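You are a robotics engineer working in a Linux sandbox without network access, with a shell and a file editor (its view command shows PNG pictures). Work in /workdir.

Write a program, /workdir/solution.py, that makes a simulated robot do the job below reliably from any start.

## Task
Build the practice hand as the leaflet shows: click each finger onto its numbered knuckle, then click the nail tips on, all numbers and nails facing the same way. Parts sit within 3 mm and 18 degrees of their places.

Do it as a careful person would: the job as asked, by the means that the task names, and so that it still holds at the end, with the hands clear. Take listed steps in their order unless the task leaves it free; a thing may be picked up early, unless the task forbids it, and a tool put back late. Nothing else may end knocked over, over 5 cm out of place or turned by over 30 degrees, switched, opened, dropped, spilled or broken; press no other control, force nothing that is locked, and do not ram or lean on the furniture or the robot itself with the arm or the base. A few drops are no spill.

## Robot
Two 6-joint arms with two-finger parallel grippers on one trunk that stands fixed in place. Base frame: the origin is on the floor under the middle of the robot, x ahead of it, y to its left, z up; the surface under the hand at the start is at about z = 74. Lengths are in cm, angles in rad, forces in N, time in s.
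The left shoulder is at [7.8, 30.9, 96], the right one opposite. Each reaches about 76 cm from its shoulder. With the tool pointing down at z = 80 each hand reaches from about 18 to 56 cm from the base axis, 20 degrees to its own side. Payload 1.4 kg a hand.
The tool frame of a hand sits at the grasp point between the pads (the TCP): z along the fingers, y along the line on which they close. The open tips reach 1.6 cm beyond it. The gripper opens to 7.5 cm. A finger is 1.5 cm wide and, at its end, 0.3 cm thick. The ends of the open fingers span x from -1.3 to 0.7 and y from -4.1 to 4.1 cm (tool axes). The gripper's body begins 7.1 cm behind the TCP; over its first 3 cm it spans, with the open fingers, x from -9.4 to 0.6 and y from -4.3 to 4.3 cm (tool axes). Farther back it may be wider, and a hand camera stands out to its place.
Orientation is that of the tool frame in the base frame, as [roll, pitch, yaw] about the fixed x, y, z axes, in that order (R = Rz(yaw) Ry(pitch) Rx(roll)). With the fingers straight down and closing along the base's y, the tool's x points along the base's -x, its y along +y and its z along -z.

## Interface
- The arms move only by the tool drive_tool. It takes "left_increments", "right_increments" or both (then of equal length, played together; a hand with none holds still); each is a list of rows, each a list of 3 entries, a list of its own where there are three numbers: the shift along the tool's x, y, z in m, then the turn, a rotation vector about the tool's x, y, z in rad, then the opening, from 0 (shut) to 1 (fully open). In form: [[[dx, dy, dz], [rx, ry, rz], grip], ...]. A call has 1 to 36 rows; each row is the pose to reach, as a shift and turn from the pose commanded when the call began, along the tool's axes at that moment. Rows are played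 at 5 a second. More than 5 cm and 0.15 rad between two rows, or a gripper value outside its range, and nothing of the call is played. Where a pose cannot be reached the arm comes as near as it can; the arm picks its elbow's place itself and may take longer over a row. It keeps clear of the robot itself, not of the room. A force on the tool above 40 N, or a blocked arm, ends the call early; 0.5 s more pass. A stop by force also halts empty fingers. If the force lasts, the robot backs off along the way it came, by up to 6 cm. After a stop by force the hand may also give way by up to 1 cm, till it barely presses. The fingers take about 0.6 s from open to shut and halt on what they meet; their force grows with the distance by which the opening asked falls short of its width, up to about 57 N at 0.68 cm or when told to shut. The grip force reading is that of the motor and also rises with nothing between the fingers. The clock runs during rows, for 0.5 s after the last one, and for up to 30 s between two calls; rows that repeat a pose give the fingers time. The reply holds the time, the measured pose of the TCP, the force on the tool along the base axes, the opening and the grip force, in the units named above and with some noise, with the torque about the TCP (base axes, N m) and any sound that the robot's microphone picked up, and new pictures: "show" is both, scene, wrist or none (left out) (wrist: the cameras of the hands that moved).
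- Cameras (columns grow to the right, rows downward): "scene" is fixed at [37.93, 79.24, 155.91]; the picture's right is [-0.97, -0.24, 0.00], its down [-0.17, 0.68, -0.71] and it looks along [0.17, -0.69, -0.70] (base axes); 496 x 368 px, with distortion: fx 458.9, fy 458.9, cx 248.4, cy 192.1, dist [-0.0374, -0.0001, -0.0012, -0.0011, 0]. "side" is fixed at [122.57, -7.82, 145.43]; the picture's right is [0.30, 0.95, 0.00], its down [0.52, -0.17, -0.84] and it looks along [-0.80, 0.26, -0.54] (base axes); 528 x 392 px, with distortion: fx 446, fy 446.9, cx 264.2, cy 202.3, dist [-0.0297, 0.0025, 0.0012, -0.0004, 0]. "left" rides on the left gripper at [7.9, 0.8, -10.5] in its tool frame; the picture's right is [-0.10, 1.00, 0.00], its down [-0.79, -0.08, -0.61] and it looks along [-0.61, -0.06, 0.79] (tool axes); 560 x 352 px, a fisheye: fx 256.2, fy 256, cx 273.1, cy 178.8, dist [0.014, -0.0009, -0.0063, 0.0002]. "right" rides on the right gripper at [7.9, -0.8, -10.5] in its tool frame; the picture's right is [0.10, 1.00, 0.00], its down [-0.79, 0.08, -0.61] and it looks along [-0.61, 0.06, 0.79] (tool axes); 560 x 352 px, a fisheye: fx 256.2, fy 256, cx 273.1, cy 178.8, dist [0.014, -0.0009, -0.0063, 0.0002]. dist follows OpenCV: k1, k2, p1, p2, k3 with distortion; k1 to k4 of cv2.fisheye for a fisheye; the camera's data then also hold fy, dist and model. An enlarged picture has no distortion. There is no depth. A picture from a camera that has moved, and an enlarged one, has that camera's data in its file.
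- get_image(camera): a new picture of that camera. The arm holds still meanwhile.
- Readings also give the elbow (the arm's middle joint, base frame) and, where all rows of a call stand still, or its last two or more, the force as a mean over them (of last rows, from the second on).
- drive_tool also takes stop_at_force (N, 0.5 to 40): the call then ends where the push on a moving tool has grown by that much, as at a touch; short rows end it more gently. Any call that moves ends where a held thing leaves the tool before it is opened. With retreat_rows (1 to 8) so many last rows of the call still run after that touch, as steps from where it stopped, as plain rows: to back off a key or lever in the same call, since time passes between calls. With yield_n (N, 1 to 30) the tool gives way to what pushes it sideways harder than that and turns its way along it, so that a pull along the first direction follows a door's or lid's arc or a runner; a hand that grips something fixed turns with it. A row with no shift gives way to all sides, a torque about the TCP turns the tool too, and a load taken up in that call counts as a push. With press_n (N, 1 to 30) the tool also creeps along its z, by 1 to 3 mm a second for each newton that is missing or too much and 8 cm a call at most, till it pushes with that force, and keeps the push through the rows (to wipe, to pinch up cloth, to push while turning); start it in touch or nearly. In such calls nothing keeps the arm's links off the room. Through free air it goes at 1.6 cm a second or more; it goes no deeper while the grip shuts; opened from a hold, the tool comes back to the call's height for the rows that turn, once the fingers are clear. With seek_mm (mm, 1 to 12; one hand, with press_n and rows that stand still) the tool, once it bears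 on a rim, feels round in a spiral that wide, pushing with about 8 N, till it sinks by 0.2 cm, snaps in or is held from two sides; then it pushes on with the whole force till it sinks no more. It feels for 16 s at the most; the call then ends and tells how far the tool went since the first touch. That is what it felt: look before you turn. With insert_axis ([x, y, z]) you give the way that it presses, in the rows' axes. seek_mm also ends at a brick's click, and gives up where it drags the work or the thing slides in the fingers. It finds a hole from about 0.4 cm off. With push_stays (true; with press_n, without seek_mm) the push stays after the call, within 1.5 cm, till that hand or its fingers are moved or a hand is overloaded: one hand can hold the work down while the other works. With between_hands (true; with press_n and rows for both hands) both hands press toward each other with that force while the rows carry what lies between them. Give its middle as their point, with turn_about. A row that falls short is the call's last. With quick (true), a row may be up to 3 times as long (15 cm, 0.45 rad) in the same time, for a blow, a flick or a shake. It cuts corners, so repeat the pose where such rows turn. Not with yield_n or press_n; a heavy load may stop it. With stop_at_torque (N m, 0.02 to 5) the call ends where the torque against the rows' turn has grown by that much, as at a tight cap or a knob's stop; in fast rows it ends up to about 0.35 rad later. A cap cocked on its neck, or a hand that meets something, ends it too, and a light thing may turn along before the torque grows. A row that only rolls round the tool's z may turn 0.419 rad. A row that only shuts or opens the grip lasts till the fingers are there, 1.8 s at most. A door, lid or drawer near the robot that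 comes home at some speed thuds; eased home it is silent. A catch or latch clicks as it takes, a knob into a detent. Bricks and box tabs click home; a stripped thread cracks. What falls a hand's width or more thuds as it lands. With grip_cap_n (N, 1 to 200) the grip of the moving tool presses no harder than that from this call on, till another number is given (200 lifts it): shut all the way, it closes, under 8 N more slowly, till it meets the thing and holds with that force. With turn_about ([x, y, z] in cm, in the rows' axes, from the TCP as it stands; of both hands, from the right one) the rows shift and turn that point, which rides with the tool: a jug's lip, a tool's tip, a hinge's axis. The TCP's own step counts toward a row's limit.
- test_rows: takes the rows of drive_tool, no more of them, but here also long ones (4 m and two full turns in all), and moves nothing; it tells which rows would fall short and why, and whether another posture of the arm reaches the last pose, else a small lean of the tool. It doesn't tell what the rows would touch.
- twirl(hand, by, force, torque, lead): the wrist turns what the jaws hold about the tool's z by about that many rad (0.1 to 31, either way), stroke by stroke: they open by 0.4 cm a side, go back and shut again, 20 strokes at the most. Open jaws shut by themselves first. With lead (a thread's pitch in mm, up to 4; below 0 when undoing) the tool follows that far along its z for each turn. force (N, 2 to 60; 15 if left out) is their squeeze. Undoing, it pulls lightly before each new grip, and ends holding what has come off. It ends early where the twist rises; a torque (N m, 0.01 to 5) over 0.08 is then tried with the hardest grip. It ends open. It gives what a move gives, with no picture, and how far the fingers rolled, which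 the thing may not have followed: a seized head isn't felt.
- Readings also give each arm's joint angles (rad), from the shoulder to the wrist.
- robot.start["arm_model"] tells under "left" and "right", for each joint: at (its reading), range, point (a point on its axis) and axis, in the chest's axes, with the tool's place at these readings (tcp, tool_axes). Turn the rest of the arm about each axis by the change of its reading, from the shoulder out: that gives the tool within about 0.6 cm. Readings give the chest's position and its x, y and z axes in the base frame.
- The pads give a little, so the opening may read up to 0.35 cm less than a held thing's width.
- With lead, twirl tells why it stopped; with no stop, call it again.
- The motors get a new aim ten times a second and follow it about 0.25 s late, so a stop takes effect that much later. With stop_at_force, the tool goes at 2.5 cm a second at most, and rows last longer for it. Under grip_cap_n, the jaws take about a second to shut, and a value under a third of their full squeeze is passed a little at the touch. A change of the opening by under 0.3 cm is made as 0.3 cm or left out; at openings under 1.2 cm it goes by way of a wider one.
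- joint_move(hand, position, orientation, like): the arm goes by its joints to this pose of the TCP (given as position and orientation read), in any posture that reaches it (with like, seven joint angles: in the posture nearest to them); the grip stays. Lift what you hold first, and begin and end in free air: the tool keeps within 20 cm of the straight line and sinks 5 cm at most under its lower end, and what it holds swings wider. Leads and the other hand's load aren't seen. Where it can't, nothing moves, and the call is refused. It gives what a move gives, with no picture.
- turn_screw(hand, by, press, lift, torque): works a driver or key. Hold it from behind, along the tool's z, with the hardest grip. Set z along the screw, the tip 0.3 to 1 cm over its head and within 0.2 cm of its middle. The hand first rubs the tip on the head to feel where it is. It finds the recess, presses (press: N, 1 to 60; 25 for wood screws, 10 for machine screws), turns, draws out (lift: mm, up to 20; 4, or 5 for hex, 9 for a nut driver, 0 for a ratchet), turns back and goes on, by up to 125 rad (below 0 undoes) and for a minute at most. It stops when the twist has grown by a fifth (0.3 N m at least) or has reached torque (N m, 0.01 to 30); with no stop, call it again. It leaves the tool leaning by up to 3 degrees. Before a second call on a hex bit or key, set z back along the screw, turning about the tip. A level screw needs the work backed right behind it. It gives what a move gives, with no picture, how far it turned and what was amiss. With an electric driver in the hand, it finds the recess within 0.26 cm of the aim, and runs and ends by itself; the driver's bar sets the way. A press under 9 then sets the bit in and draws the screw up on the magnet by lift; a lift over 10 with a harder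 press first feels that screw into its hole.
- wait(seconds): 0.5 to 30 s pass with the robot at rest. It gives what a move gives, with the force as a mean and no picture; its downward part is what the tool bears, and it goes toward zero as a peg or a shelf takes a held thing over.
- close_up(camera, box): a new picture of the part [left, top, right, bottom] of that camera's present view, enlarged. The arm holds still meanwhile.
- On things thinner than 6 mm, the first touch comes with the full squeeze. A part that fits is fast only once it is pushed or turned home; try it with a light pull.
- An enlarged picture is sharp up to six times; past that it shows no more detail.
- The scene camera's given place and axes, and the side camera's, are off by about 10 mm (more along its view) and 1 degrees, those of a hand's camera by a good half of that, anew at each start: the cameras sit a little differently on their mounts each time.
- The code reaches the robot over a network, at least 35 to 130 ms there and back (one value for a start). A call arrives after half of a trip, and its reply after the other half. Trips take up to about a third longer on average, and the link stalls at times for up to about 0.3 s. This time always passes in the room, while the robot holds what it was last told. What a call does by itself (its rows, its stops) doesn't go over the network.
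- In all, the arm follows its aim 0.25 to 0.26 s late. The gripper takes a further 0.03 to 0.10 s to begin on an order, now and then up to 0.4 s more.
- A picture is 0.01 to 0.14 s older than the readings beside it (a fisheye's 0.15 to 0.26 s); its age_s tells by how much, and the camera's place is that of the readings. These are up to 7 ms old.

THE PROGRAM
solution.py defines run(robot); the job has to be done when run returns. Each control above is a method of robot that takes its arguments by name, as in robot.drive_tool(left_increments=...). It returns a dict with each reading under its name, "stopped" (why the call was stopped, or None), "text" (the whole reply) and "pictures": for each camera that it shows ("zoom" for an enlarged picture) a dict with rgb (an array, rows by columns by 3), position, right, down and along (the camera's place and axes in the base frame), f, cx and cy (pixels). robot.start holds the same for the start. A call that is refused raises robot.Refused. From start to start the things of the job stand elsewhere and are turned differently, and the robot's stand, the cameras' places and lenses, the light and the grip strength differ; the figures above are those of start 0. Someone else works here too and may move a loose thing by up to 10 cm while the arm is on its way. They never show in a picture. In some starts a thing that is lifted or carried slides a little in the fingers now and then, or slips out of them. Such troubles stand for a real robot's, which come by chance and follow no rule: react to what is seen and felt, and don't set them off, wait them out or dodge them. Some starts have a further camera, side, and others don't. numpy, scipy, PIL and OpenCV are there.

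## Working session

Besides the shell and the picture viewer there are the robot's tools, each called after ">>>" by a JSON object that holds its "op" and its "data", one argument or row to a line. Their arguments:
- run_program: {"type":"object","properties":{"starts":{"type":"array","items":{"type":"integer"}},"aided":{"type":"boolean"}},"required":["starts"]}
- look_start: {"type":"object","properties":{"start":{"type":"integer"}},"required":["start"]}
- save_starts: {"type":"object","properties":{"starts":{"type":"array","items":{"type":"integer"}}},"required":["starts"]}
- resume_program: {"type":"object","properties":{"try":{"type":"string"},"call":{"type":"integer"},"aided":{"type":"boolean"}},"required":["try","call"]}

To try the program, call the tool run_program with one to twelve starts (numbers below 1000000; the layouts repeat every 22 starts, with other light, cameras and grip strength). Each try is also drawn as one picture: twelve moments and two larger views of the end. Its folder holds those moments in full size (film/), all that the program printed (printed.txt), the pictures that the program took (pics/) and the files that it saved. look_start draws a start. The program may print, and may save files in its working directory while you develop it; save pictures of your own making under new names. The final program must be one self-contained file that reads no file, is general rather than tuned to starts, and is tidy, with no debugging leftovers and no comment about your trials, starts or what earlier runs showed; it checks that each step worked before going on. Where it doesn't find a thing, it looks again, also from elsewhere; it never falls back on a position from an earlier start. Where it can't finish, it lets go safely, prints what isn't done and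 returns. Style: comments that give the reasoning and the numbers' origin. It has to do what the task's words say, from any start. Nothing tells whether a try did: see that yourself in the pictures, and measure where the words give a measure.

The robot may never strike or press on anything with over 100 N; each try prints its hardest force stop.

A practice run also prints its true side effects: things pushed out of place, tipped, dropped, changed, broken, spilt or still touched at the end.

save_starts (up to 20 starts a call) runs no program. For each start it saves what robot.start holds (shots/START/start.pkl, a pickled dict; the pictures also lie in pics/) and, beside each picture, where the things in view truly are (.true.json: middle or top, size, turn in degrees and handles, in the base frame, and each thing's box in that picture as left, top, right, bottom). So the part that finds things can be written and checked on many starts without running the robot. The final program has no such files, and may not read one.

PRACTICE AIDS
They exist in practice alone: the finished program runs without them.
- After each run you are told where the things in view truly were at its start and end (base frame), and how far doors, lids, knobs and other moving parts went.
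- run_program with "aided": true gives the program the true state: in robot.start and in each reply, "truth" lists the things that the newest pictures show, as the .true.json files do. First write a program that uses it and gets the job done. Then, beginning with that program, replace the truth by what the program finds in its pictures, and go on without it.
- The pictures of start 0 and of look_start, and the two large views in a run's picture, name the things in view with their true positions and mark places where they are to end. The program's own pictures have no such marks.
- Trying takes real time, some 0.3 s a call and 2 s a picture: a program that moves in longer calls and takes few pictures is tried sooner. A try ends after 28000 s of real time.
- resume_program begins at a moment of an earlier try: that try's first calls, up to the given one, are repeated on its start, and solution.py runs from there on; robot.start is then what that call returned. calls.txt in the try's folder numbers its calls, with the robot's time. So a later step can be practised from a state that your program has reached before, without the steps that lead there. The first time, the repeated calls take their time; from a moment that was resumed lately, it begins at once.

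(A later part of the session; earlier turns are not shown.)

```bash
cd /workdir && cat dev/vis0.py && cat dev/geo0.py
```

```text
import sys; sys.path.insert(0,'/workdir/dev')
from base import *
def pose(R=np.eye(3),p=(0,0,0)):
    T=np.eye(4); T[:3,:3]=R; T[:3,3]=p; return T
def inv(T): return pose(T[:3,:3].T,-T[:3,:3].T@T[:3,3])
def app(T,P): return P@T[:3,:3].T+T[:3,3]
def unit(v): return v/(np.linalg.norm(v,axis=-1,keepdims=True)+1e-12)
def nudge(T,d,c=(0,0,0)):
    "shift d[:3], turn d[3:] about point c, all in T's own frame"
    R=rv(d[3:]); c=np.asarray(c,float); return T@pose(R,d[:3]+c-R@c)
class Solid:
    def __init__(s,rings,creases=(),sharp=False,traced=True,name='',skip=()):
        rings=np.asarray(rings,float); s.name=name; s.traced=traced; s.sharp=sharp
        mid=rings.mean(1,keepdims=True)
        V=s.V=np.concatenate([np.broadcast_to(mid[:1],rings[:1].shape),rings,np.broadcast_to(mid[-1:],rings[:1].shape)])
        Wv=np.roll(V,-1,1); s.N=unit(np.cross(Wv[1:]-V[:-1],V[1:]-Wv[:-1])); s.M=(V[1:]+V[:-1]+Wv[1:]+Wv[:-1])/4
        if np.sum(s.N[0,0]*(mid[0,0]-mid[-1,0]))<0: s.N=-s.N
        s.D=(s.N*s.M).sum(-1); s.crease=np.zeros(len(rings),bool); s.crease[list(creases)]=True
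        s.use=np.ones(len(rings),bool); s.use[list(skip)]=False
        up=s.N[-1,0]; k=len(rings)-1; h=mid[:,0]@up
        s.PN=np.concatenate([s.N[1:-1],np.tile([up,-up],(k,1,1))],1); s.PD=np.c_[s.D[1:-1]-0.015,h[1:]+1e-3,-h[:-1]+1e-3]
        s.PD[-1,-2]-=0.015; s.PD[0,-1]-=0.015
        s.c=rings.reshape(-1,3).mean(0); s.r=np.linalg.norm(rings-s.c,axis=-1).max()
    def edges(s,C):
        "index pairs into V (flat) of contour edges seen from C, and whether each is an outline"
        F=s.N@C>s.D; m,n=s.V.shape[:2]; I=np.arange(m*n).reshape(m,n); J=np.roll(I,-1,1)
        a=F[1:-1]; b=np.roll(a,1,1); out=a!=b; e=out|(a&b&s.sharp)
        ro=F[1:]!=F[:-1]; re=(ro|(F[1:]&F[:-1]&s.crease[:,None]))&s.use[:,None]
        return np.r_[I[1:-2][e],I[1:-1][re]],np.r_[I[2:-1][e],J[1:-1][re]],np.r_[out[e],ro[re]]
    def hides(s,C,P,grow=0):
        d=P-C; L=np.linalg.norm(d,axis=1); u=d/L[:,None]; w=s.c-C; a=u@w
        near=np.nonzero((w@w-a*a<(s.r+grow)**2)&(a-s.r-grow<L))[0]; hid=np.zeros(len(P),bool)
        if len(near):
            den=np.einsum('bpk,nk->nbp',s.PN,d[near]); t=(s.PD+grow-s.PN@C)/np.where(den==0,1e-12,den)
            t0=np.where(den<0,t,0).max(2); t1=np.where(den>=0,t,1).min(2); hid[near]=(t0<t1).any(1)
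        return hid
A32=np.arange(32)*np.pi/16
def lathe(prof,at=(0,0,0),**kw):
    return Solid([np.c_[r*np.cos(A32),r*np.sin(A32),np.full(32,z)]+at for r,z in prof],**kw)
def slab(cx,cy,hx,hy,z0,z1,**kw):
    return Solid([[[cx-hx,cy-hy,z],[cx+hx,cy-hy,z],[cx+hx,cy+hy,z],[cx-hx,cy+hy,z]] for z in(z0,z1)],creases=(0,1),sharp=True,**kw)
class Pic:
    def __init__(s,p):
        s.p=p; s.rgb=p['rgb']; s.f=p['f']; s.fish=p.get('model')=='fisheye'; s.h,s.w=s.rgb.shape[:2]
        s.T=pose(Rot.from_matrix(np.c_[p['right'],p['down'],p['along']]).as_matrix(),p['position'])
        g=cv2.GaussianBlur(s.rgb.astype(np.float32),(0,0),0.7 if s.fish else 1.1)
        g=np.sqrt(g+8)*2; r,gr,b=g[...,0],g[...,1],g[...,2]
        s.I=np.dstack([(r+gr+b)/3,(r-gr)*1.5,(r+gr)/2-b])
    def px(s,X):
        x,y,z=X[...,0],X[...,1],X[...,2]
        if s.fish:
            r=np.hypot(x,y)+1e-9; t=np.arctan2(r,z); k=s.p['dist']; t2=t*t; g=t*(1+t2*(k[0]+t2*(k[1]+t2*(k[2]+t2*k[3]))))/r
        else: g=1/np.maximum(z,1e-3)
        return np.stack([s.f*x*g+s.p['cx'],s.p.get('fy',s.f)*y*g+s.p['cy']],-1)
    def inside(s,u,m=3): 
        ok=(u[:,0]>m)&(u[:,1]>m)&(u[:,0]<s.w-1-m)&(u[:,1]<s.h-1-m)
        return ok&(np.hypot(u[:,0]-s.p['cx'],u[:,1]-s.p['cy'])<268) if s.fish else ok
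    def profile(s,u,n,L):
        "edge strength along normals, offsets -L..L"
        o=np.arange(-L-1,L+2); t=n[:,::-1]*[1,-1]; v=0
        for k in(-1.5,0,1.5):
            q=(u[:,None]+o[None,:,None]*n[:,None]+k*t[:,None]).astype(np.float32)
            v=v+cv2.remap(s.I,q[...,0],q[...,1],cv2.INTER_LINEAR,borderMode=cv2.BORDER_REPLICATE)/3
        return np.linalg.norm(v[:,2:]-v[:,:-2],axis=2)
    def maps(s,sig):
        gx=cv2.Sobel(s.I,-1,1,0)/4; gy=cv2.Sobel(s.I,-1,0,1)/4
        a,b,c=(gx*gx).sum(2),(gy*gy).sum(2),(gx*gy).sum(2); mag=np.sqrt(a+b); th=np.arctan2(2*c,a-b)
        w=mag**2/(mag**2+1.2**2); out=[]
        for k in range(12):
            m=(w*np.maximum(np.cos(th-k*np.pi/6),0)**3).astype(np.float32)
            m=cv2.GaussianBlur(cv2.dilate(m,np.ones((2*int(sig)+1,)*2)),(0,0),sig)
            out.append(m-0.7*cv2.blur(m,(int(12*sig)|1,)*2))
        return np.array(out)
def samples(pic,solids,T,others=(),gap=5,margin=3):
    "contour points of solids (body pose T in camera frame)"
    C=inv(T)[:3,3]; out=[]
    for si,s in enumerate(solids):
        if not s.traced: continue
        ia,ib,o=s.edges(C); V=s.V.reshape(-1,3); a,b=V[ia],V[ib]
        ln=np.linalg.norm(np.cross(b-a,unit((a+b)/2-C)),axis=1)/np.linalg.norm((a+b)/2-C,axis=1)*pic.f
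        cum=np.cumsum(ln); at=np.arange(gap/2,cum[-1] if len(cum) else 0,gap); k=np.searchsorted(cum,at)
        t=1-(cum[k]-at)/ln[k]
        out.append(np.c_[a[k]+t[:,None]*(b-a)[k],unit((b-a)[k]),o[k],np.full(len(k),si),ia[k],ib[k],t])
    S=np.concatenate(out); X=app(T,S[:,:3]); S=S[(X[:,2]>2)&pic.inside(pic.px(X),margin)]
    for s in solids: S=S[~s.hides(C,S[:,:3])]
    for s,To,g in others:
        S=S[~s.hides(inv(To)[:3,3],app(inv(To)@T,S[:,:3]),g)]
    return S
def proj(pic,S,T):
    u=pic.px(app(T,S[:,:3])); t=unit(pic.px(app(T,S[:,:3]+0.01*S[:,3:6]))-u); return u,t[:,::-1]*[1,-1]
def match(pic,u,n,sig):
    L=int(np.ceil(2.5*sig))+1; g=pic.profile(u,n,L); o=np.arange(-L+1,L)
    c=g[:,1:-1]; pk=(c>=g[:,:-2])&(c>g[:,2:]); off=o+0.5*(g[:,:-2]-g[:,2:])/np.minimum(g[:,:-2]-2*c+g[:,2:],-1e-6)*pk
    sc=pk*c**2/(c**2+1.2**2)*np.exp(-0.5*(off/sig)**2); k=sc.argmax(1); i=np.arange(len(u))
    return off[i,k],sc[i,k]
def search(pic,solids,T,c,reach,others=(),rolls=(0,),scales=(1,),sig=2.0):
    S=samples(pic,solids,T,others,gap=7,margin=-reach/2); u,n=proj(pic,S,T); M=pic.maps(sig); pad=int(2*reach+120)
    M=np.pad(M,((0,0),(pad,pad),(pad,pad))); st=int(sig); best=(-1e9,); Xc=app(T,np.asarray(c,float)); R=int(reach)
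    for ro in rolls:
        for sc in scales:
            Q=rv(unit(Xc)*ro); T2=pose(Q,Xc*sc-Q@Xc)@T; u,n=proj(pic,S,T2); b=np.round(np.arctan2(n[:,1],n[:,0])/np.pi*12).astype(int)%12
            acc=0
            for (x,y),k in zip(np.round(u).astype(int)+pad,b):
                if R<=x<M.shape[2]-R and R<=y<M.shape[1]-R: acc=acc+M[k,y-R:y+R+1:st,x-R:x+R+1:st]
            j=np.unravel_index(acc.argmax(),acc.shape)
            if acc[j]>best[0]: best=(acc[j],T2,np.array(j[::-1])*st-R,ro,sc)
    _,T2,d,ro,sc=best; X=app(T2,np.asarray(c,float)); u0=pic.px(X)+d; w=np.zeros(3)
    e=np.cross(unit(X),[0,1,0]),np.cross(unit(X),[1,0,0])
    for _ in range(4):
        u=pic.px(rv(w)@X); J=np.array([(pic.px(rv(w+1e-4*a)@X)-u)/1e-4 for a in e]).T; k=np.linalg.solve(J,u0-u); w=w+k[0]*e[0]+k[1]*e[1]
    return pose(rv(w))@T2,(best[0]/len(S),d,ro,sc)
def refine(pics,solids,T,c,prior,others=(),sigs=(5,4,3,2.5,2,1.5,1.2,1,1),T0=None):
    T0=T if T0 is None else T0; c=np.asarray(c,float)
    for it,sig in enumerate(sigs):
        if it%3==0: SS=[samples(p,solids,T,others) for p in pics]
        D=inv(T0)@T; e=np.r_[app(D,c)-c,lg(D[:3,:3])]; H=np.diag(1/np.array(prior)**2); g=-H@e; good=[]
        for p,S in zip(pics,SS):
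            if not len(S): continue
            u,n=proj(p,S,T); r,w=match(p,u,n,sig); good+=list(w)
            J=np.array([((p.px(app(nudge(T,d*1e-4,c),S[:,:3]))-u)*n).sum(1)/1e-4 for d in np.eye(6)]).T
            w=w/(sig*1.5)**2; H=H+J.T@(J*w[:,None]); g=g+J.T@(w*r)
        T=nudge(T,np.linalg.solve(H,g),c)
    return T,np.linalg.inv(H),np.mean(good)
def draw(pic,items,k=1):
    im=cv2.resize(pic.rgb[:,:,::-1],None,fx=k,fy=k,interpolation=cv2.INTER_CUBIC).copy()
    for S,T in items:
        if not len(S): continue
        u,n=proj(pic,S,T); r,w=match(pic,u,n,1.2)
        for p,ww in zip(u,w): cv2.circle(im,tuple(np.round(((p+.5)*k-.5)*16).astype(int)),14,(0,255,0) if ww>.3 else (0,0,255),-1,cv2.LINE_AA,4)
    return im
def load(f):
    d=pickle.load(open(f+'.pkl','rb')); d['rgb']=cv2.imread(f+'.png')[:,:,::-1]; return Pic(d)
from vis0 import *
G=dict(pitch=2.1,ty=-6.3,tx=0.,kh0=9.5,kh1=14.2,kh2=14.5,kh3=14.3,kh4=13.5,kr0=1.05,kr1=.95,kr2=.95,kr3=.95,kr4=.9,kc=.12,kcz=.1,pr=.4,ph=1.,pc=.12,pcz=.12,palm=13.2,
 L0=3.6,L1=5.,L2=6.,L3=5.5,L4=4.,fr0=1.,fr1=.9,fr2=.9,fr3=.9,fr4=.83,ft0=.78,ft1=.78,ft2=.78,ft3=.78,ft4=.75,fw0=.95,fw1=.86,fw2=.86,fw3=.86,fw4=.79,fb0=1.,fb1=.9,fb2=.9,fb3=.9,fb4=.82,fg=.56,fwz=.42,qr=.35,qh=.8,qc=.1,qcz=.1,
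 nr0=.8,nr1=.8,nr2=.52,nz1=1.5,nz2=2.4,bh=1.4,bx=4.8,by=9.2,dr=6.,dh=1.1,dr2=5.7,dh2=1.4,fx=-3.5,fy=19.,nx=-3.5,ny=-20.,
 pz0=.8,pw0=.25,pw1=.6,pw2=.75,pw3=.72,pw4=.55,pw5=.25,px0=.88,px1=.88,px2=.88,px3=.88,px4=.88,px5=.88,pk=.65,pz5=3.7,palx=1.2,paly=4.2)
G.update(pitch=2.15,ty=-6.4,kh0=9.4,kh1=13.9,kh2=14.3,kh3=14.,kh4=13.2,kr0=1.09,kr1=.985,kr2=.985,kr3=.985,kr4=.93,kc=.1,kcz=.1,pr=.425,ph=1.2,pc=.13,pcz=.13,palm=12.9,
 fr0=1.01,fr1=.915,fr2=.915,fr3=.915,fr4=.855,ft0=.8,ft1=.8,ft2=.8,ft3=.8,ft4=.8,fw0=.99,fw1=.89,fw2=.89,fw3=.89,fw4=.83,fb0=1.04,fb1=.92,fb2=.92,fb3=.92,fb4=.86,qr=.36,qc=.11,qcz=.11,
 nr0=.81,nr1=.82,nr2=.55,nz2=2.34,dh=1.45,dh2=1.6,pw0=.34,pw1=.65,pw2=.74,pw3=.715,pw4=.58,pw5=.24,pk=.7,bb=.1,bbz=.1,fc=.05,fcz=.05,gc=.05,gcz=.05,nr3=.76,nz3=1.9,nc=.05,ncz=.05,pz1=1.0,pz2=1.6,pz3=2.5,pz4=3.2)
for i in range(5):
    for a in('ofx','ofy','onx','ony','ona'): G[a+str(i)]=0.
FP=[(-6.3,19),(-6.3,12),(-.7,22.5),(-6.3,26),(-.7,15.5)]
NP=[(-.7,-23.5),(-6.3,-13),(-6.3,-27),(-6.3,-20),(-.7,-16.5)]
def kn(g,i): return np.array([g['tx'],g['ty'],g['kh0']]) if i==0 else np.array([0,(i-2.5)*g['pitch'],g['kh%d'%i]])
def finger(g,i,at):
    L=g['L%d'%i]; r=g['fr%d'%i]
    return [lathe([(r-g['gc'],0),(r,g['gcz']),(g['fw%d'%i],g['fwz']*L),(g['fb%d'%i],g['fg']*L),(g['ft%d'%i],L-g['fcz']),(g['ft%d'%i]-g['fc'],L)],at,creases=[4],skip=[2,3],name='f%d'%i),
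      lathe([(g['qr'],L),(g['qr'],L+g['qh']-g['qcz']),(g['qr']-g['qc'],L+g['qh'])],at,creases=[1],name='fp')]
def nail(g,at,a=0):
    t=np.linspace(-1,1,9); zs=[g['pz%d'%k] for k in range(6)]
    rings=[np.c_[-g['px%d'%k]+g['pk']*(t*g['pw%d'%k])**2,t*g['pw%d'%k],np.full(9,z)]@rv([0,0,a]).T+at for k,z in enumerate(zs)]
    pl=Solid(rings,name='plate')
    return [lathe([(g['nr0']-g['nc'],0),(g['nr0'],g['ncz']),(g['nr1'],g['nz1']),(g['nr3'],g['nz3']),(g['nr2'],g['nz2'])],at,creases=[4],skip=[2,3],name='nail'),pl]
def stand(g):
    S=[lathe([(g['dr'],0),(g['dr'],g['dh']),(g['dr2'],g['dh2'])],name='disc')]
    for i in range(5):
        r=g['kr%d'%i]; at=kn(g,i); low=-1.2 if i==0 else g['palm']-at[2]
        S+=[lathe([(r,low),(r,-g['kcz']),(r-g['kc'],0)],at,creases=[1],skip=[0],name='k%d'%i),lathe([(g['pr'],0),(g['pr'],g['ph']-g['pcz']),(g['pr']-g['pc'],g['ph'])],at,creases=[1],name='kp')]
    se=lambda a,b,z: np.c_[a*np.sign(np.cos(A32))*abs(np.cos(A32))**.6,b*np.sign(np.sin(A32))*abs(np.sin(A32))**.6,np.full(32,z)]
    S.append(Solid([se(1.8,2.6,1.4),se(1.6,2.4,4.5),se(1.7,3.7,7),se(1.5,4.3,10.5),se(g['palx'],g['paly'],g['palm'])],traced=False))
    S.append(Solid([np.c_[r*np.cos(A32),y+r*1.3*np.sin(A32),np.full(32,z)] for r,y,z in[(1.3,-2,4.8),(1.2,-4.5,7),(1,-6,8.5)]],traced=False))
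    return S
def block(cx,cy,g):
    return Solid([[[cx-hx,cy-hy,z],[cx+hx,cy-hy,z],[cx+hx,cy+hy,z],[cx-hx,cy+hy,z]] for hx,hy,z in((4.8,9.2,0),(4.8,9.2,1.4-g['bbz']),(4.8-g['bb'],9.2-g['bb'],1.4))],creases=(1,),skip=(0,),name='blk')
def kit(g):
    S=stand(g)+[block(g['fx'],g['fy'],g),block(g['nx'],g['ny'],g)]
    for i in range(5):
        S+=finger(g,i,[FP[i][0]+g['ofx%d'%i],FP[i][1]+g['ofy%d'%i],1.4])+nail(g,[NP[i][0]+g['onx%d'%i],NP[i][1]+g['ony%d'%i],1.4],g['ona%d'%i])
    return S
def jaws(w):
    out=[]
    for s in(-1,1):
        out.append(Solid([[[x0,s*w/2,z],[.7,s*w/2,z],[.7,s*(w/2+t),z],[x0,s*(w/2+t),z]] for z,x0,t in[(-7.1,-8.5,4.),(-4,-5.5,2.),(-1,-2.7,.9),(1.6,-.4,.3)]],sharp=True,creases=[3]))
    return out
def toolT(st,h): return pose(Rot.from_euler('xyz',st[h+'_orientation']).as_matrix(),st[h+'_position'])
KIT3=pose(rv([0,0,np.radians(1)]),[52.0,14.95,74.8])
def which(p):
    st=p.p['state']; return min(('left','right'),key=lambda h:np.linalg.norm(app(inv(toolT(st,h)),p.T[:3,3])-[7.9,0,-10.5]))
def occ(p):
    h=which(p); st=p.p['state']; Tj=inv(p.T)@toolT(st,h); return [(s,Tj,.5) for s in jaws(st[h+'_gripper_width'])]
if __name__=='__main__':
    import glob,time
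    sys.path.insert(0,'/workdir'); from mont import mont
    K=kit(G); ims=[]; out={}
    for n in 's0 s1 s2 s3 s4 f0 f1 f2 f3 n0 n1 r0 r1'.split():
        t=time.time(); p=load(f'/workdir/runs/006_start3/{n}w'); T=inv(p.T)@KIT3; h=which(p); c=app(inv(KIT3),np.array(p.p['state'][h+'_position'])); o=occ(p)
        T1,info=search(p,K,T,c,36,o,rolls=np.radians([-6,-4,-2,0,2,4,6]),scales=(.94,1,1.06))
        T2,cov,q=refine([p],K,T1,c,[1,1,1,.1,.1,.1],o)
        D=inv(T2)@T; print(n,info,round(q,2),'tcp err',app(D,c)-c,'rot',np.degrees(lg(D[:3,:3])),round(time.time()-t,1))
        ims.append(draw(p,[(samples(p,K,T2,o),T2)])); out[n]=(T2,c)
    mont(ims,'/workdir/pics/a.png',3); pickle.dump(out,open('/workdir/dev/p0.pkl','wb'))
```

View /workdir/start0/pics/000_scene.png

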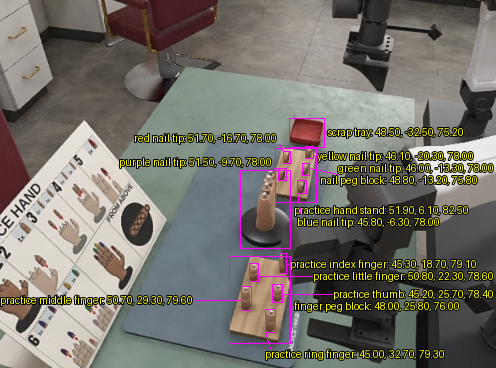

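```bash
cd /workdir && cat dev/geo2.py dev/geo4.py dev/err0.py dev/e2.py; cat mont.py; ls runs/006_start3 runs/004_start3 | head -120
```

```text
from geo0 import *
sys.path.insert(0,'/workdir'); from mont import mont
J=dict(f0=.7,f1=.7,f2=.7,f3=.7,f4=.7,b0=-5.4,b1=-3.1,b2=-1.8,b3=-.5,b4=-.37,t0=1.9,t1=.82,t2=.55,t3=.3,t4=.22,z0=-3.6,z1=-1.25,z2=0.2,z3=1.5,z4=1.6,i0=0.15,i1=0.08,i2=0.06,i3=0.04,i4=0.05)
def jaw(g,w):
    out=[]
    for s in(-1,1):
        out.append(Solid([[[g['b%d'%k],s*(w/2+g['i%d'%k]),g['z%d'%k]],[g['f%d'%k],s*(w/2+g['i%d'%k]),g['z%d'%k]],[g['f%d'%k],s*(w/2+g['t%d'%k]),g['z%d'%k]],[g['b%d'%k],s*(w/2+g['t%d'%k]*.6+.06),g['z%d'%k]]] for k in range(5)],sharp=True,skip=[0]))
    return out
if __name__=='__main__':
    fs=['006_start3/j0','006_start3/j1','006_start3/j2','006_start3/j3','004_start3/d3']
    pics=[load('/workdir/runs/'+f) for f in fs]; ws=[p.p['state']['left_gripper_width'] for p in pics]; print(ws)
    p=pics[1]; T=inv(p.T)@toolT(p.p['state'],'left'); print(inv(T))
    # tips by hand: intersect
    T=nudge(T,np.array([.42,.43,-.63,0,0,0]))
    T0=inv(p.T)@toolT(p.p['state'],'left'); T[:3,:3]=T0[:3,:3]
    g=dict(J); names=[k for k in J if k not in('z0','z4','f4','z2','z3')]
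    for it,sig in enumerate([5,5,4,4,3,3,3,2,2,2,1.5,1.5,1.2,1.2]):
        nG=len(names); H=np.zeros((nG+6,)*2); b=np.zeros(nG+6)
        for i,k in enumerate(names): sd=.1 if k[0]=='i' else .02 if k[0]=='f' else .3; H[i,i]=1/sd**2; b[i]=(J[k]-g[k])/sd**2
        for i in range(3): H[nG+3+i,nG+3+i]=1/.01**2; b[nG+3+i]=-lg(T0[:3,:3].T@T[:3,:3])[i]/.01**2
        for p,w_ in zip(pics,ws):
            K=jaw(g,w_); dV=np.array([np.concatenate([(bb.V-a.V).reshape(-1,3)/1e-3 for a,bb in zip(K,jaw({**g,k:g[k]+1e-3},w_))]) for k in names]); off=np.cumsum([0]+[s.V.size//3 for s in K])
            S=samples(p,K,T,gap=3); u,n=proj(p,S,T); r,w=match(p,u,n,sig)
            Jp=np.array([((p.px(app(nudge(T,d*1e-4),S[:,:3]))-u)*n).sum(1)/1e-4 for d in np.eye(6)]).T
            o=off[S[:,7].astype(int)]; t=S[:,10:11]; dP=dV[:,o+S[:,8].astype(int)]*(1-t)+dV[:,o+S[:,9].astype(int)]*t
            Jm=np.c_[np.einsum('gnk,nk->ng',dP,Jp[:,:3]),Jp]; w=w/(1.5*sig)**2; H+=Jm.T@(Jm*w[:,None]); b+=Jm.T@(w*r)
        d=np.linalg.solve(H,b)
        for i,k in enumerate(names): g[k]+=d[i]
        T=nudge(T,d[nG:])
    print({k:round(float(v),2) for k,v in g.items()}); print(inv(T), np.degrees(lg(T0[:3,:3].T@T[:3,:3])))
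    pickle.dump((g,T),open('g2.pkl','wb'))
    ims=[draw(p,[(samples(p,jaw(g,w),T,gap=7),T)]) for p,w in zip(pics,ws)]
    p=load('/workdir/runs/004_start3/d1'); Tl=inv(p.T)@toolT(p.p['state'],'left'); K=jaw(g,1.67)
    Tl,_=search(p,K,Tl,[0,0,0],100,rolls=np.radians([-4,-2,0,2,4]),scales=(.9,.95,1,1.05,1.1)); Tl=refine([p],K,Tl,[0,0,0],[1,1,1,.03,.03,.03])[0]
    ims.append(draw(p,[(samples(p,K,Tl),Tl)]))
    mont([(255*(i/255.)**.6).astype(np.uint8) for i in ims],'/workdir/pics/a.png',3)
from geo2 import *
g,_=pickle.load(open('g2.pkl','rb')); out=[]
for i in range(40):
    s=pickle.load(open(f'/workdir/shots/{i}/start.pkl','rb'))
    for h in('left','right'):
        p=Pic(s['pictures'][h]); T0=inv(p.T)@toolT(s,h); K=jaw(g,7.5)
        T,info=search(p,K,T0,[0,0,1],24,scales=(.88,.91,.94,.97,1,1.03,1.06,1.09,1.12),sig=1.)
        T=pose(T0[:3,:3],app(T,np.array([0,0,1.]))-T0[:3,2])
        T,_,q=refine([p],K,T,[0,0,1],[1,1,1,.01,.01,.01],sigs=(3,2,2,1.5,1.5,1,1,1)); D=inv(T0)@T
        out.append(np.r_[D[:3,3],np.degrees(lg(D[:3,:3])),q,inv(T)[:3,3]])
out=np.array(out); print(out[:8]); print(out[::2].mean(0),out[::2].std(0),out[1::2].mean(0),out[1::2].std(0),out[:,6].min(),sep='\n')
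from geo0 import *
g,V=pickle.load(open('g1.pkl','rb')); _,Tj=pickle.load(open('g2.pkl','rb'))
s=pickle.load(open('/workdir/shots/3/start.pkl','rb')); K=Kin(s['arm_model']['left'])
for n,T in V:
    if n[0] in 'rc': continue
    w=load(f'/workdir/runs/006_start3/{n}w' if n[0] in 'sfn' else f'/workdir/runs/004_start3/{n}'); st=w.p['state']
    Tr=toolT(st,'left'); Tt=KIT3@inv(T)@Tj; q=np.array(st['left_joint angles'])[K.idx]
    qr=K.ik(Tr[:3,3],Tr[:3,:3],q)[0]; qt=K.ik(Tt[:3,3],Tt[:3,:3],q)[0]
    print(n,'q',q,'dq',((qt-qr)*1000).round(),'dp',Tt[:3,3]-Tr[:3,3],'fk',((qr-q)*1000).round())
def run(robot):
    b=Bot(robot)
    O=np.array([52.0,14.95,0]); Rk=rv([0,0,np.radians(1)])
    W=lambda p: Rk@np.array(p,float)+O
    def box(c,P,h): 
        u=project(c,P)[0]; return [u[0]-h,u[1]-h,u[0]+h,u[1]+h]
    def view(h,name,p,az,t,at,hw):
        b.go(h,W(p),tool(az,t)); b.step(h,[0,0,0])
        c=b.img(h,name+'w')
        for i,(a,w) in enumerate(zip(at,hw)): b.cu(h,box(c,W(a),w),name+'z%d'%i)
    b.go('left',W([-10,10,98]),tool(-45,48))
    b.go('left',W([0,0,95]),tool(-45,48),it=2)
    K=Kin(robot.start['arm_model']['left'])
    q0,_=K.ik(*b.pose('left')); pc,Rc=K.fk(q0)[:2]; log=[]
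    for j,st in enumerate([0.003,0.004,0.004,0.012,0.012,0.012]):
        for k in list(range(1,7))+list(range(5,-7,-1))+list(range(-5,1)):
            q=q0.copy(); q[j]+=st*k; p,R=K.fk(q)[:2]
            r=b.upd(robot.drive_tool(left_increments=[[list(Rc.T@(p-pc)/100),list(lg(Rc.T@R)),1.]])); pc,Rc=p,R
            log.append((j,q,K.ik(*b.pose('left'),q0)[0],np.array(r['left_joint angles'])[K.idx],r['left_force'],r['time']))
    pickle.dump(log,open('jl.pkl','wb'))
    view('left','s0',[0,0,94],-45,48,[[0,-1,87],[0,0,89]],[90,55])
    view('left','s1',[-3,0,93],0,45,[[0,-1,87],[0,0,89]],[90,55])
    view('left','s2',[-6,0,87],0,45,[[0,-1,84],[0,-5,84]],[90,40])
    view('left','s3',[-2,0,94],-20,25,[[0,-1,85],[0,0,89]],[90,45])
    view('left','s4',[-6,0,94],30,40,[[0,-1,85],[0,0,89]],[90,45])
    b.go('left',W([-10,19,94]),tool(0,45))
    view('left','f0',[-11,12,82],0,45,[[-6.3,12,79],[-.7,15.5,79]],[48,35])
    view('left','f1',[-11,19,82],0,45,[[-6.3,19,78.5],[-.7,22.5,79.5]],[45,40])
    view('left','f2',[-11,26,82],0,45,[[-6.3,26,79.3],[-4,19,79]],[52,100])
    view('left','f3',[-9,23,86],-35,35,[[-4,19,79]],[90])
    b.go('left',W([-12,10,98]),tool(-45,48))
    b.go('left',W([-12,-5,92]),tool(-45,48))
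    view('left','n0',[-8.5,-11,81],-45,48,[[-6.3,-13,78],[-4,-18,78]],[40,90])
    view('left','n1',[-10,-20,81],-20,50,[[-6.3,-20,78],[-4,-20,78]],[40,100])
    b.go('left',W([-12,-5,98]),tool(-45,48))
    b.go('left',W([0,0,97]),tool(-45,48),grip=0.22)
    view('right','r0',[-10,-10,92],45,50,[[0,0,92],[0,0,89]],[60,35])
    view('right','r1',[-8,-12,98],60,30,[[0,0,92],[0,0,89]],[60,35])
    view('right','r2',[-14,-8,98],30,60,[[-8,8,98]],[70])
    b.cu('scene',[130,100,330,280],'sc'); b.cu('side',[130,140,330,320],'si')
    for i,g in enumerate([1,0.6,0.3,0]):
        r=b.go('left',W([-5,8,100]),tool(0,45),grip=g,hold=3); b.cu('left',[180,80,380,280],'j%d'%i); print(r['left_gripper_width'])
import sys, cv2, numpy as np
def mont(files, out, cols=3, scale=1.0, labels=True):
    ims=[cv2.imread(f) if isinstance(f,str) else f for f in files]
    ims=[cv2.resize(i,None,fx=scale,fy=scale,interpolation=cv2.INTER_CUBIC if scale>1 else cv2.INTER_AREA) for i in ims]
    H=max(i.shape[0] for i in ims); W=max(i.shape[1] for i in ims)
    rows=(len(ims)+cols-1)//cols
    M=np.zeros((rows*H,cols*W,3),np.uint8)
    for k,i in enumerate(ims):
        r,c=divmod(k,cols); M[r*H:r*H+i.shape[0],c*W:c*W+i.shape[1]]=i
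        if labels and isinstance(files[k],str): cv2.putText(M,files[k].split('/')[-1][:-4],(c*W+3,r*H+14),0,0.5,(0,255,255),1)
    cv2.imwrite(out,M)
if __name__=='__main__':
    mont(sys.argv[4:],sys.argv[1],int(sys.argv[2]),float(sys.argv[3]))
runs/004_start3:
a0.pkl
a0.png
a1.pkl
a1.png
a2.pkl
a2.png
a3.pkl
a3.png
b0.pkl
b0.png
b1.pkl
b1.png
c0.pkl
c0.png
c1.pkl
c1.png
c2.pkl
c2.png
c3.pkl
c3.png
calls.txt
d0.pkl
d0.png
d1.pkl
d1.png
d2.pkl
d2.png
d3.pkl
d3.png
d4.pkl
d4.png
d5.pkl
d5.png
film
film.png
pics
printed.txt
solution.py

runs/006_start3:
calls.txt
f0w.pkl
f0w.png
f0z0.pkl
f0z0.png
f0z1.pkl
f0z1.png
f1w.pkl
f1w.png
f1z0.pkl
f1z0.png
f1z1.pkl
f1z1.png
f2w.pkl
f2w.png
f2z0.pkl
f2z0.png
f2z1.pkl
f2z1.png
f3w.pkl
f3w.png
f3z0.pkl
f3z0.png
film
film.png
j0.pkl
j0.png
j1.pkl
j1.png
j2.pkl
j2.png
j3.pkl
j3.png
jl.pkl
n0w.pkl
n0w.png
n0z0.pkl
n0z0.png
n0z1.pkl
n0z1.png
n1w.pkl
n1w.png
n1z0.pkl
n1z0.png
n1z1.pkl
n1z1.png
pics
printed.txt
r0w.pkl
r0w.png
r0z0.pkl
r0z0.png
r0z1.pkl
r0z1.png
r1w.pkl
r1w.png
r1z0.pkl
r1z0.png
r1z1.pkl
r1z1.png
r2w.pkl
r2w.png
r2z0.pkl
r2z0.png
s0w.pkl
s0w.png
s0z0.pkl
s0z0.png
s0z1.pkl
s0z1.png
s1w.pkl
s1w.png
s1z0.pkl
s1z0.png
s1z1.pkl
s1z1.png
s2w.pkl
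s2w.png
s2z0.pkl
```

```bash
cd /workdir && python3 mont.py pics/a.png 3 1 runs/006_start3/s0w.png runs/006_start3/s2w.png runs/006_start3/f0w.png runs/006_start3/f2w.png runs/006_start3/n0w.png runs/006_start3/r0w.png; cat dev/e1.py; cat dev/reach.py
```

```text
def run(robot):
    b=Bot(robot)
    print(str(robot.start['truth'])[:600])
    S=np.array([52.0,14.2,0])
    def box(c,P,h): 
        u=project(c,P)[0]; return [u[0]-h,u[1]-h,u[0]+h,u[1]+h]
    r=b.go('left',[40,18,92],tool(0,70)); print(r['text'])
    r=b.go('left',[40,16,90],tool(0,53)); print(r['text'])
    c=b.img('left','a0'); b.cu('left',box(c,S+[0,0,84],90),'a1');
    r=b.go('left',[46,16,92],tool(0,53)); print(r['text'])
    c=b.img('left','a2'); b.cu('left',box(c,S+[0,1.5,88],70),'a3');
    r=b.go('left',[38,18,92],tool(0,53))
    r=b.go('left',[38,34,84],tool(0,45)); print(r['text'])
    c=b.img('left','b0'); b.cu('left',box(c,[45.4,33.8,79],50),'b1');
    r=b.go('right',[36,-10,84],tool(0,45)); print(r['text'])
    r=b.go('right',[39,-5,81],tool(0,45)); print(r['text'])
    c=b.img('right','c0'); b.cu('right',box(c,[46,-5.2,78],40),'c1');
    r=b.go('right',[36,-10,90],tool(45,45))
    r=b.go('right',[45,-19,81],tool(80,45)); print(r['text'])
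    c=b.img('right','c2'); b.cu('right',box(c,[46.1,-12.2,78],40),'c3');
    r=b.go('right',[45,-19,100],tool(80,53))
    r=b.go('right',[38,8,100],tool(80,53)); print(r['text'])
    r=b.go('left',[38,24,103],tool(0,45),grip=0.22); print(r['text'])
    c=b.img('right','d0'); b.cu('right',box(c,[37,24,106],70),'d1');
    c=b.img('left','d2'); b.cu('left',[200,100,340,240],'d3')
    r=b.go('left',[38,20,103],tool(-80,0)); print(r['text'])
    c=b.img('right','d4'); b.cu('right',box(c,[38,20,106],70),'d5');
from kin import *
s=pickle.load(open('/workdir/shots/0/start.pkl','rb'))
K={h:Kin(s['arm_model'][h]) for h in ('left','right')}
def table(h,p,azs):
    k=K[h]; print(h,p)
    print('   tilt ',' '.join(f'{t:4d}' for t in range(0,91,10)))
    for az in azs:
        row=[]
        for t in range(0,91,10):
            q,e=k.ik(np.array(p,float),tool(az,t))
            m=min((q-k.rng[:,0]).min(),(k.rng[:,1]-q).min(), q[2]-0.24)
            row.append(f'{m:4.2f}' if e<0.05 else '   .')
        print(f'az {az:4d} ',' '.join(row))
for p in ([56,28,100],[52,3,100],[52,16,100]):
    table('left',p,[30,0,-30,-45,-60,-75,-90])
    table('right',p,[30,45,60,75,90])
table('left',[52,-20,79],[0,-30,-45,-60,-75,-90])
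table('left',[56.5,50.5,81],[30,0,-30,-45,-60,-75,-90])
table('left',[45,15,81],[30,0,-30,-45,-60,-75,-90])
```

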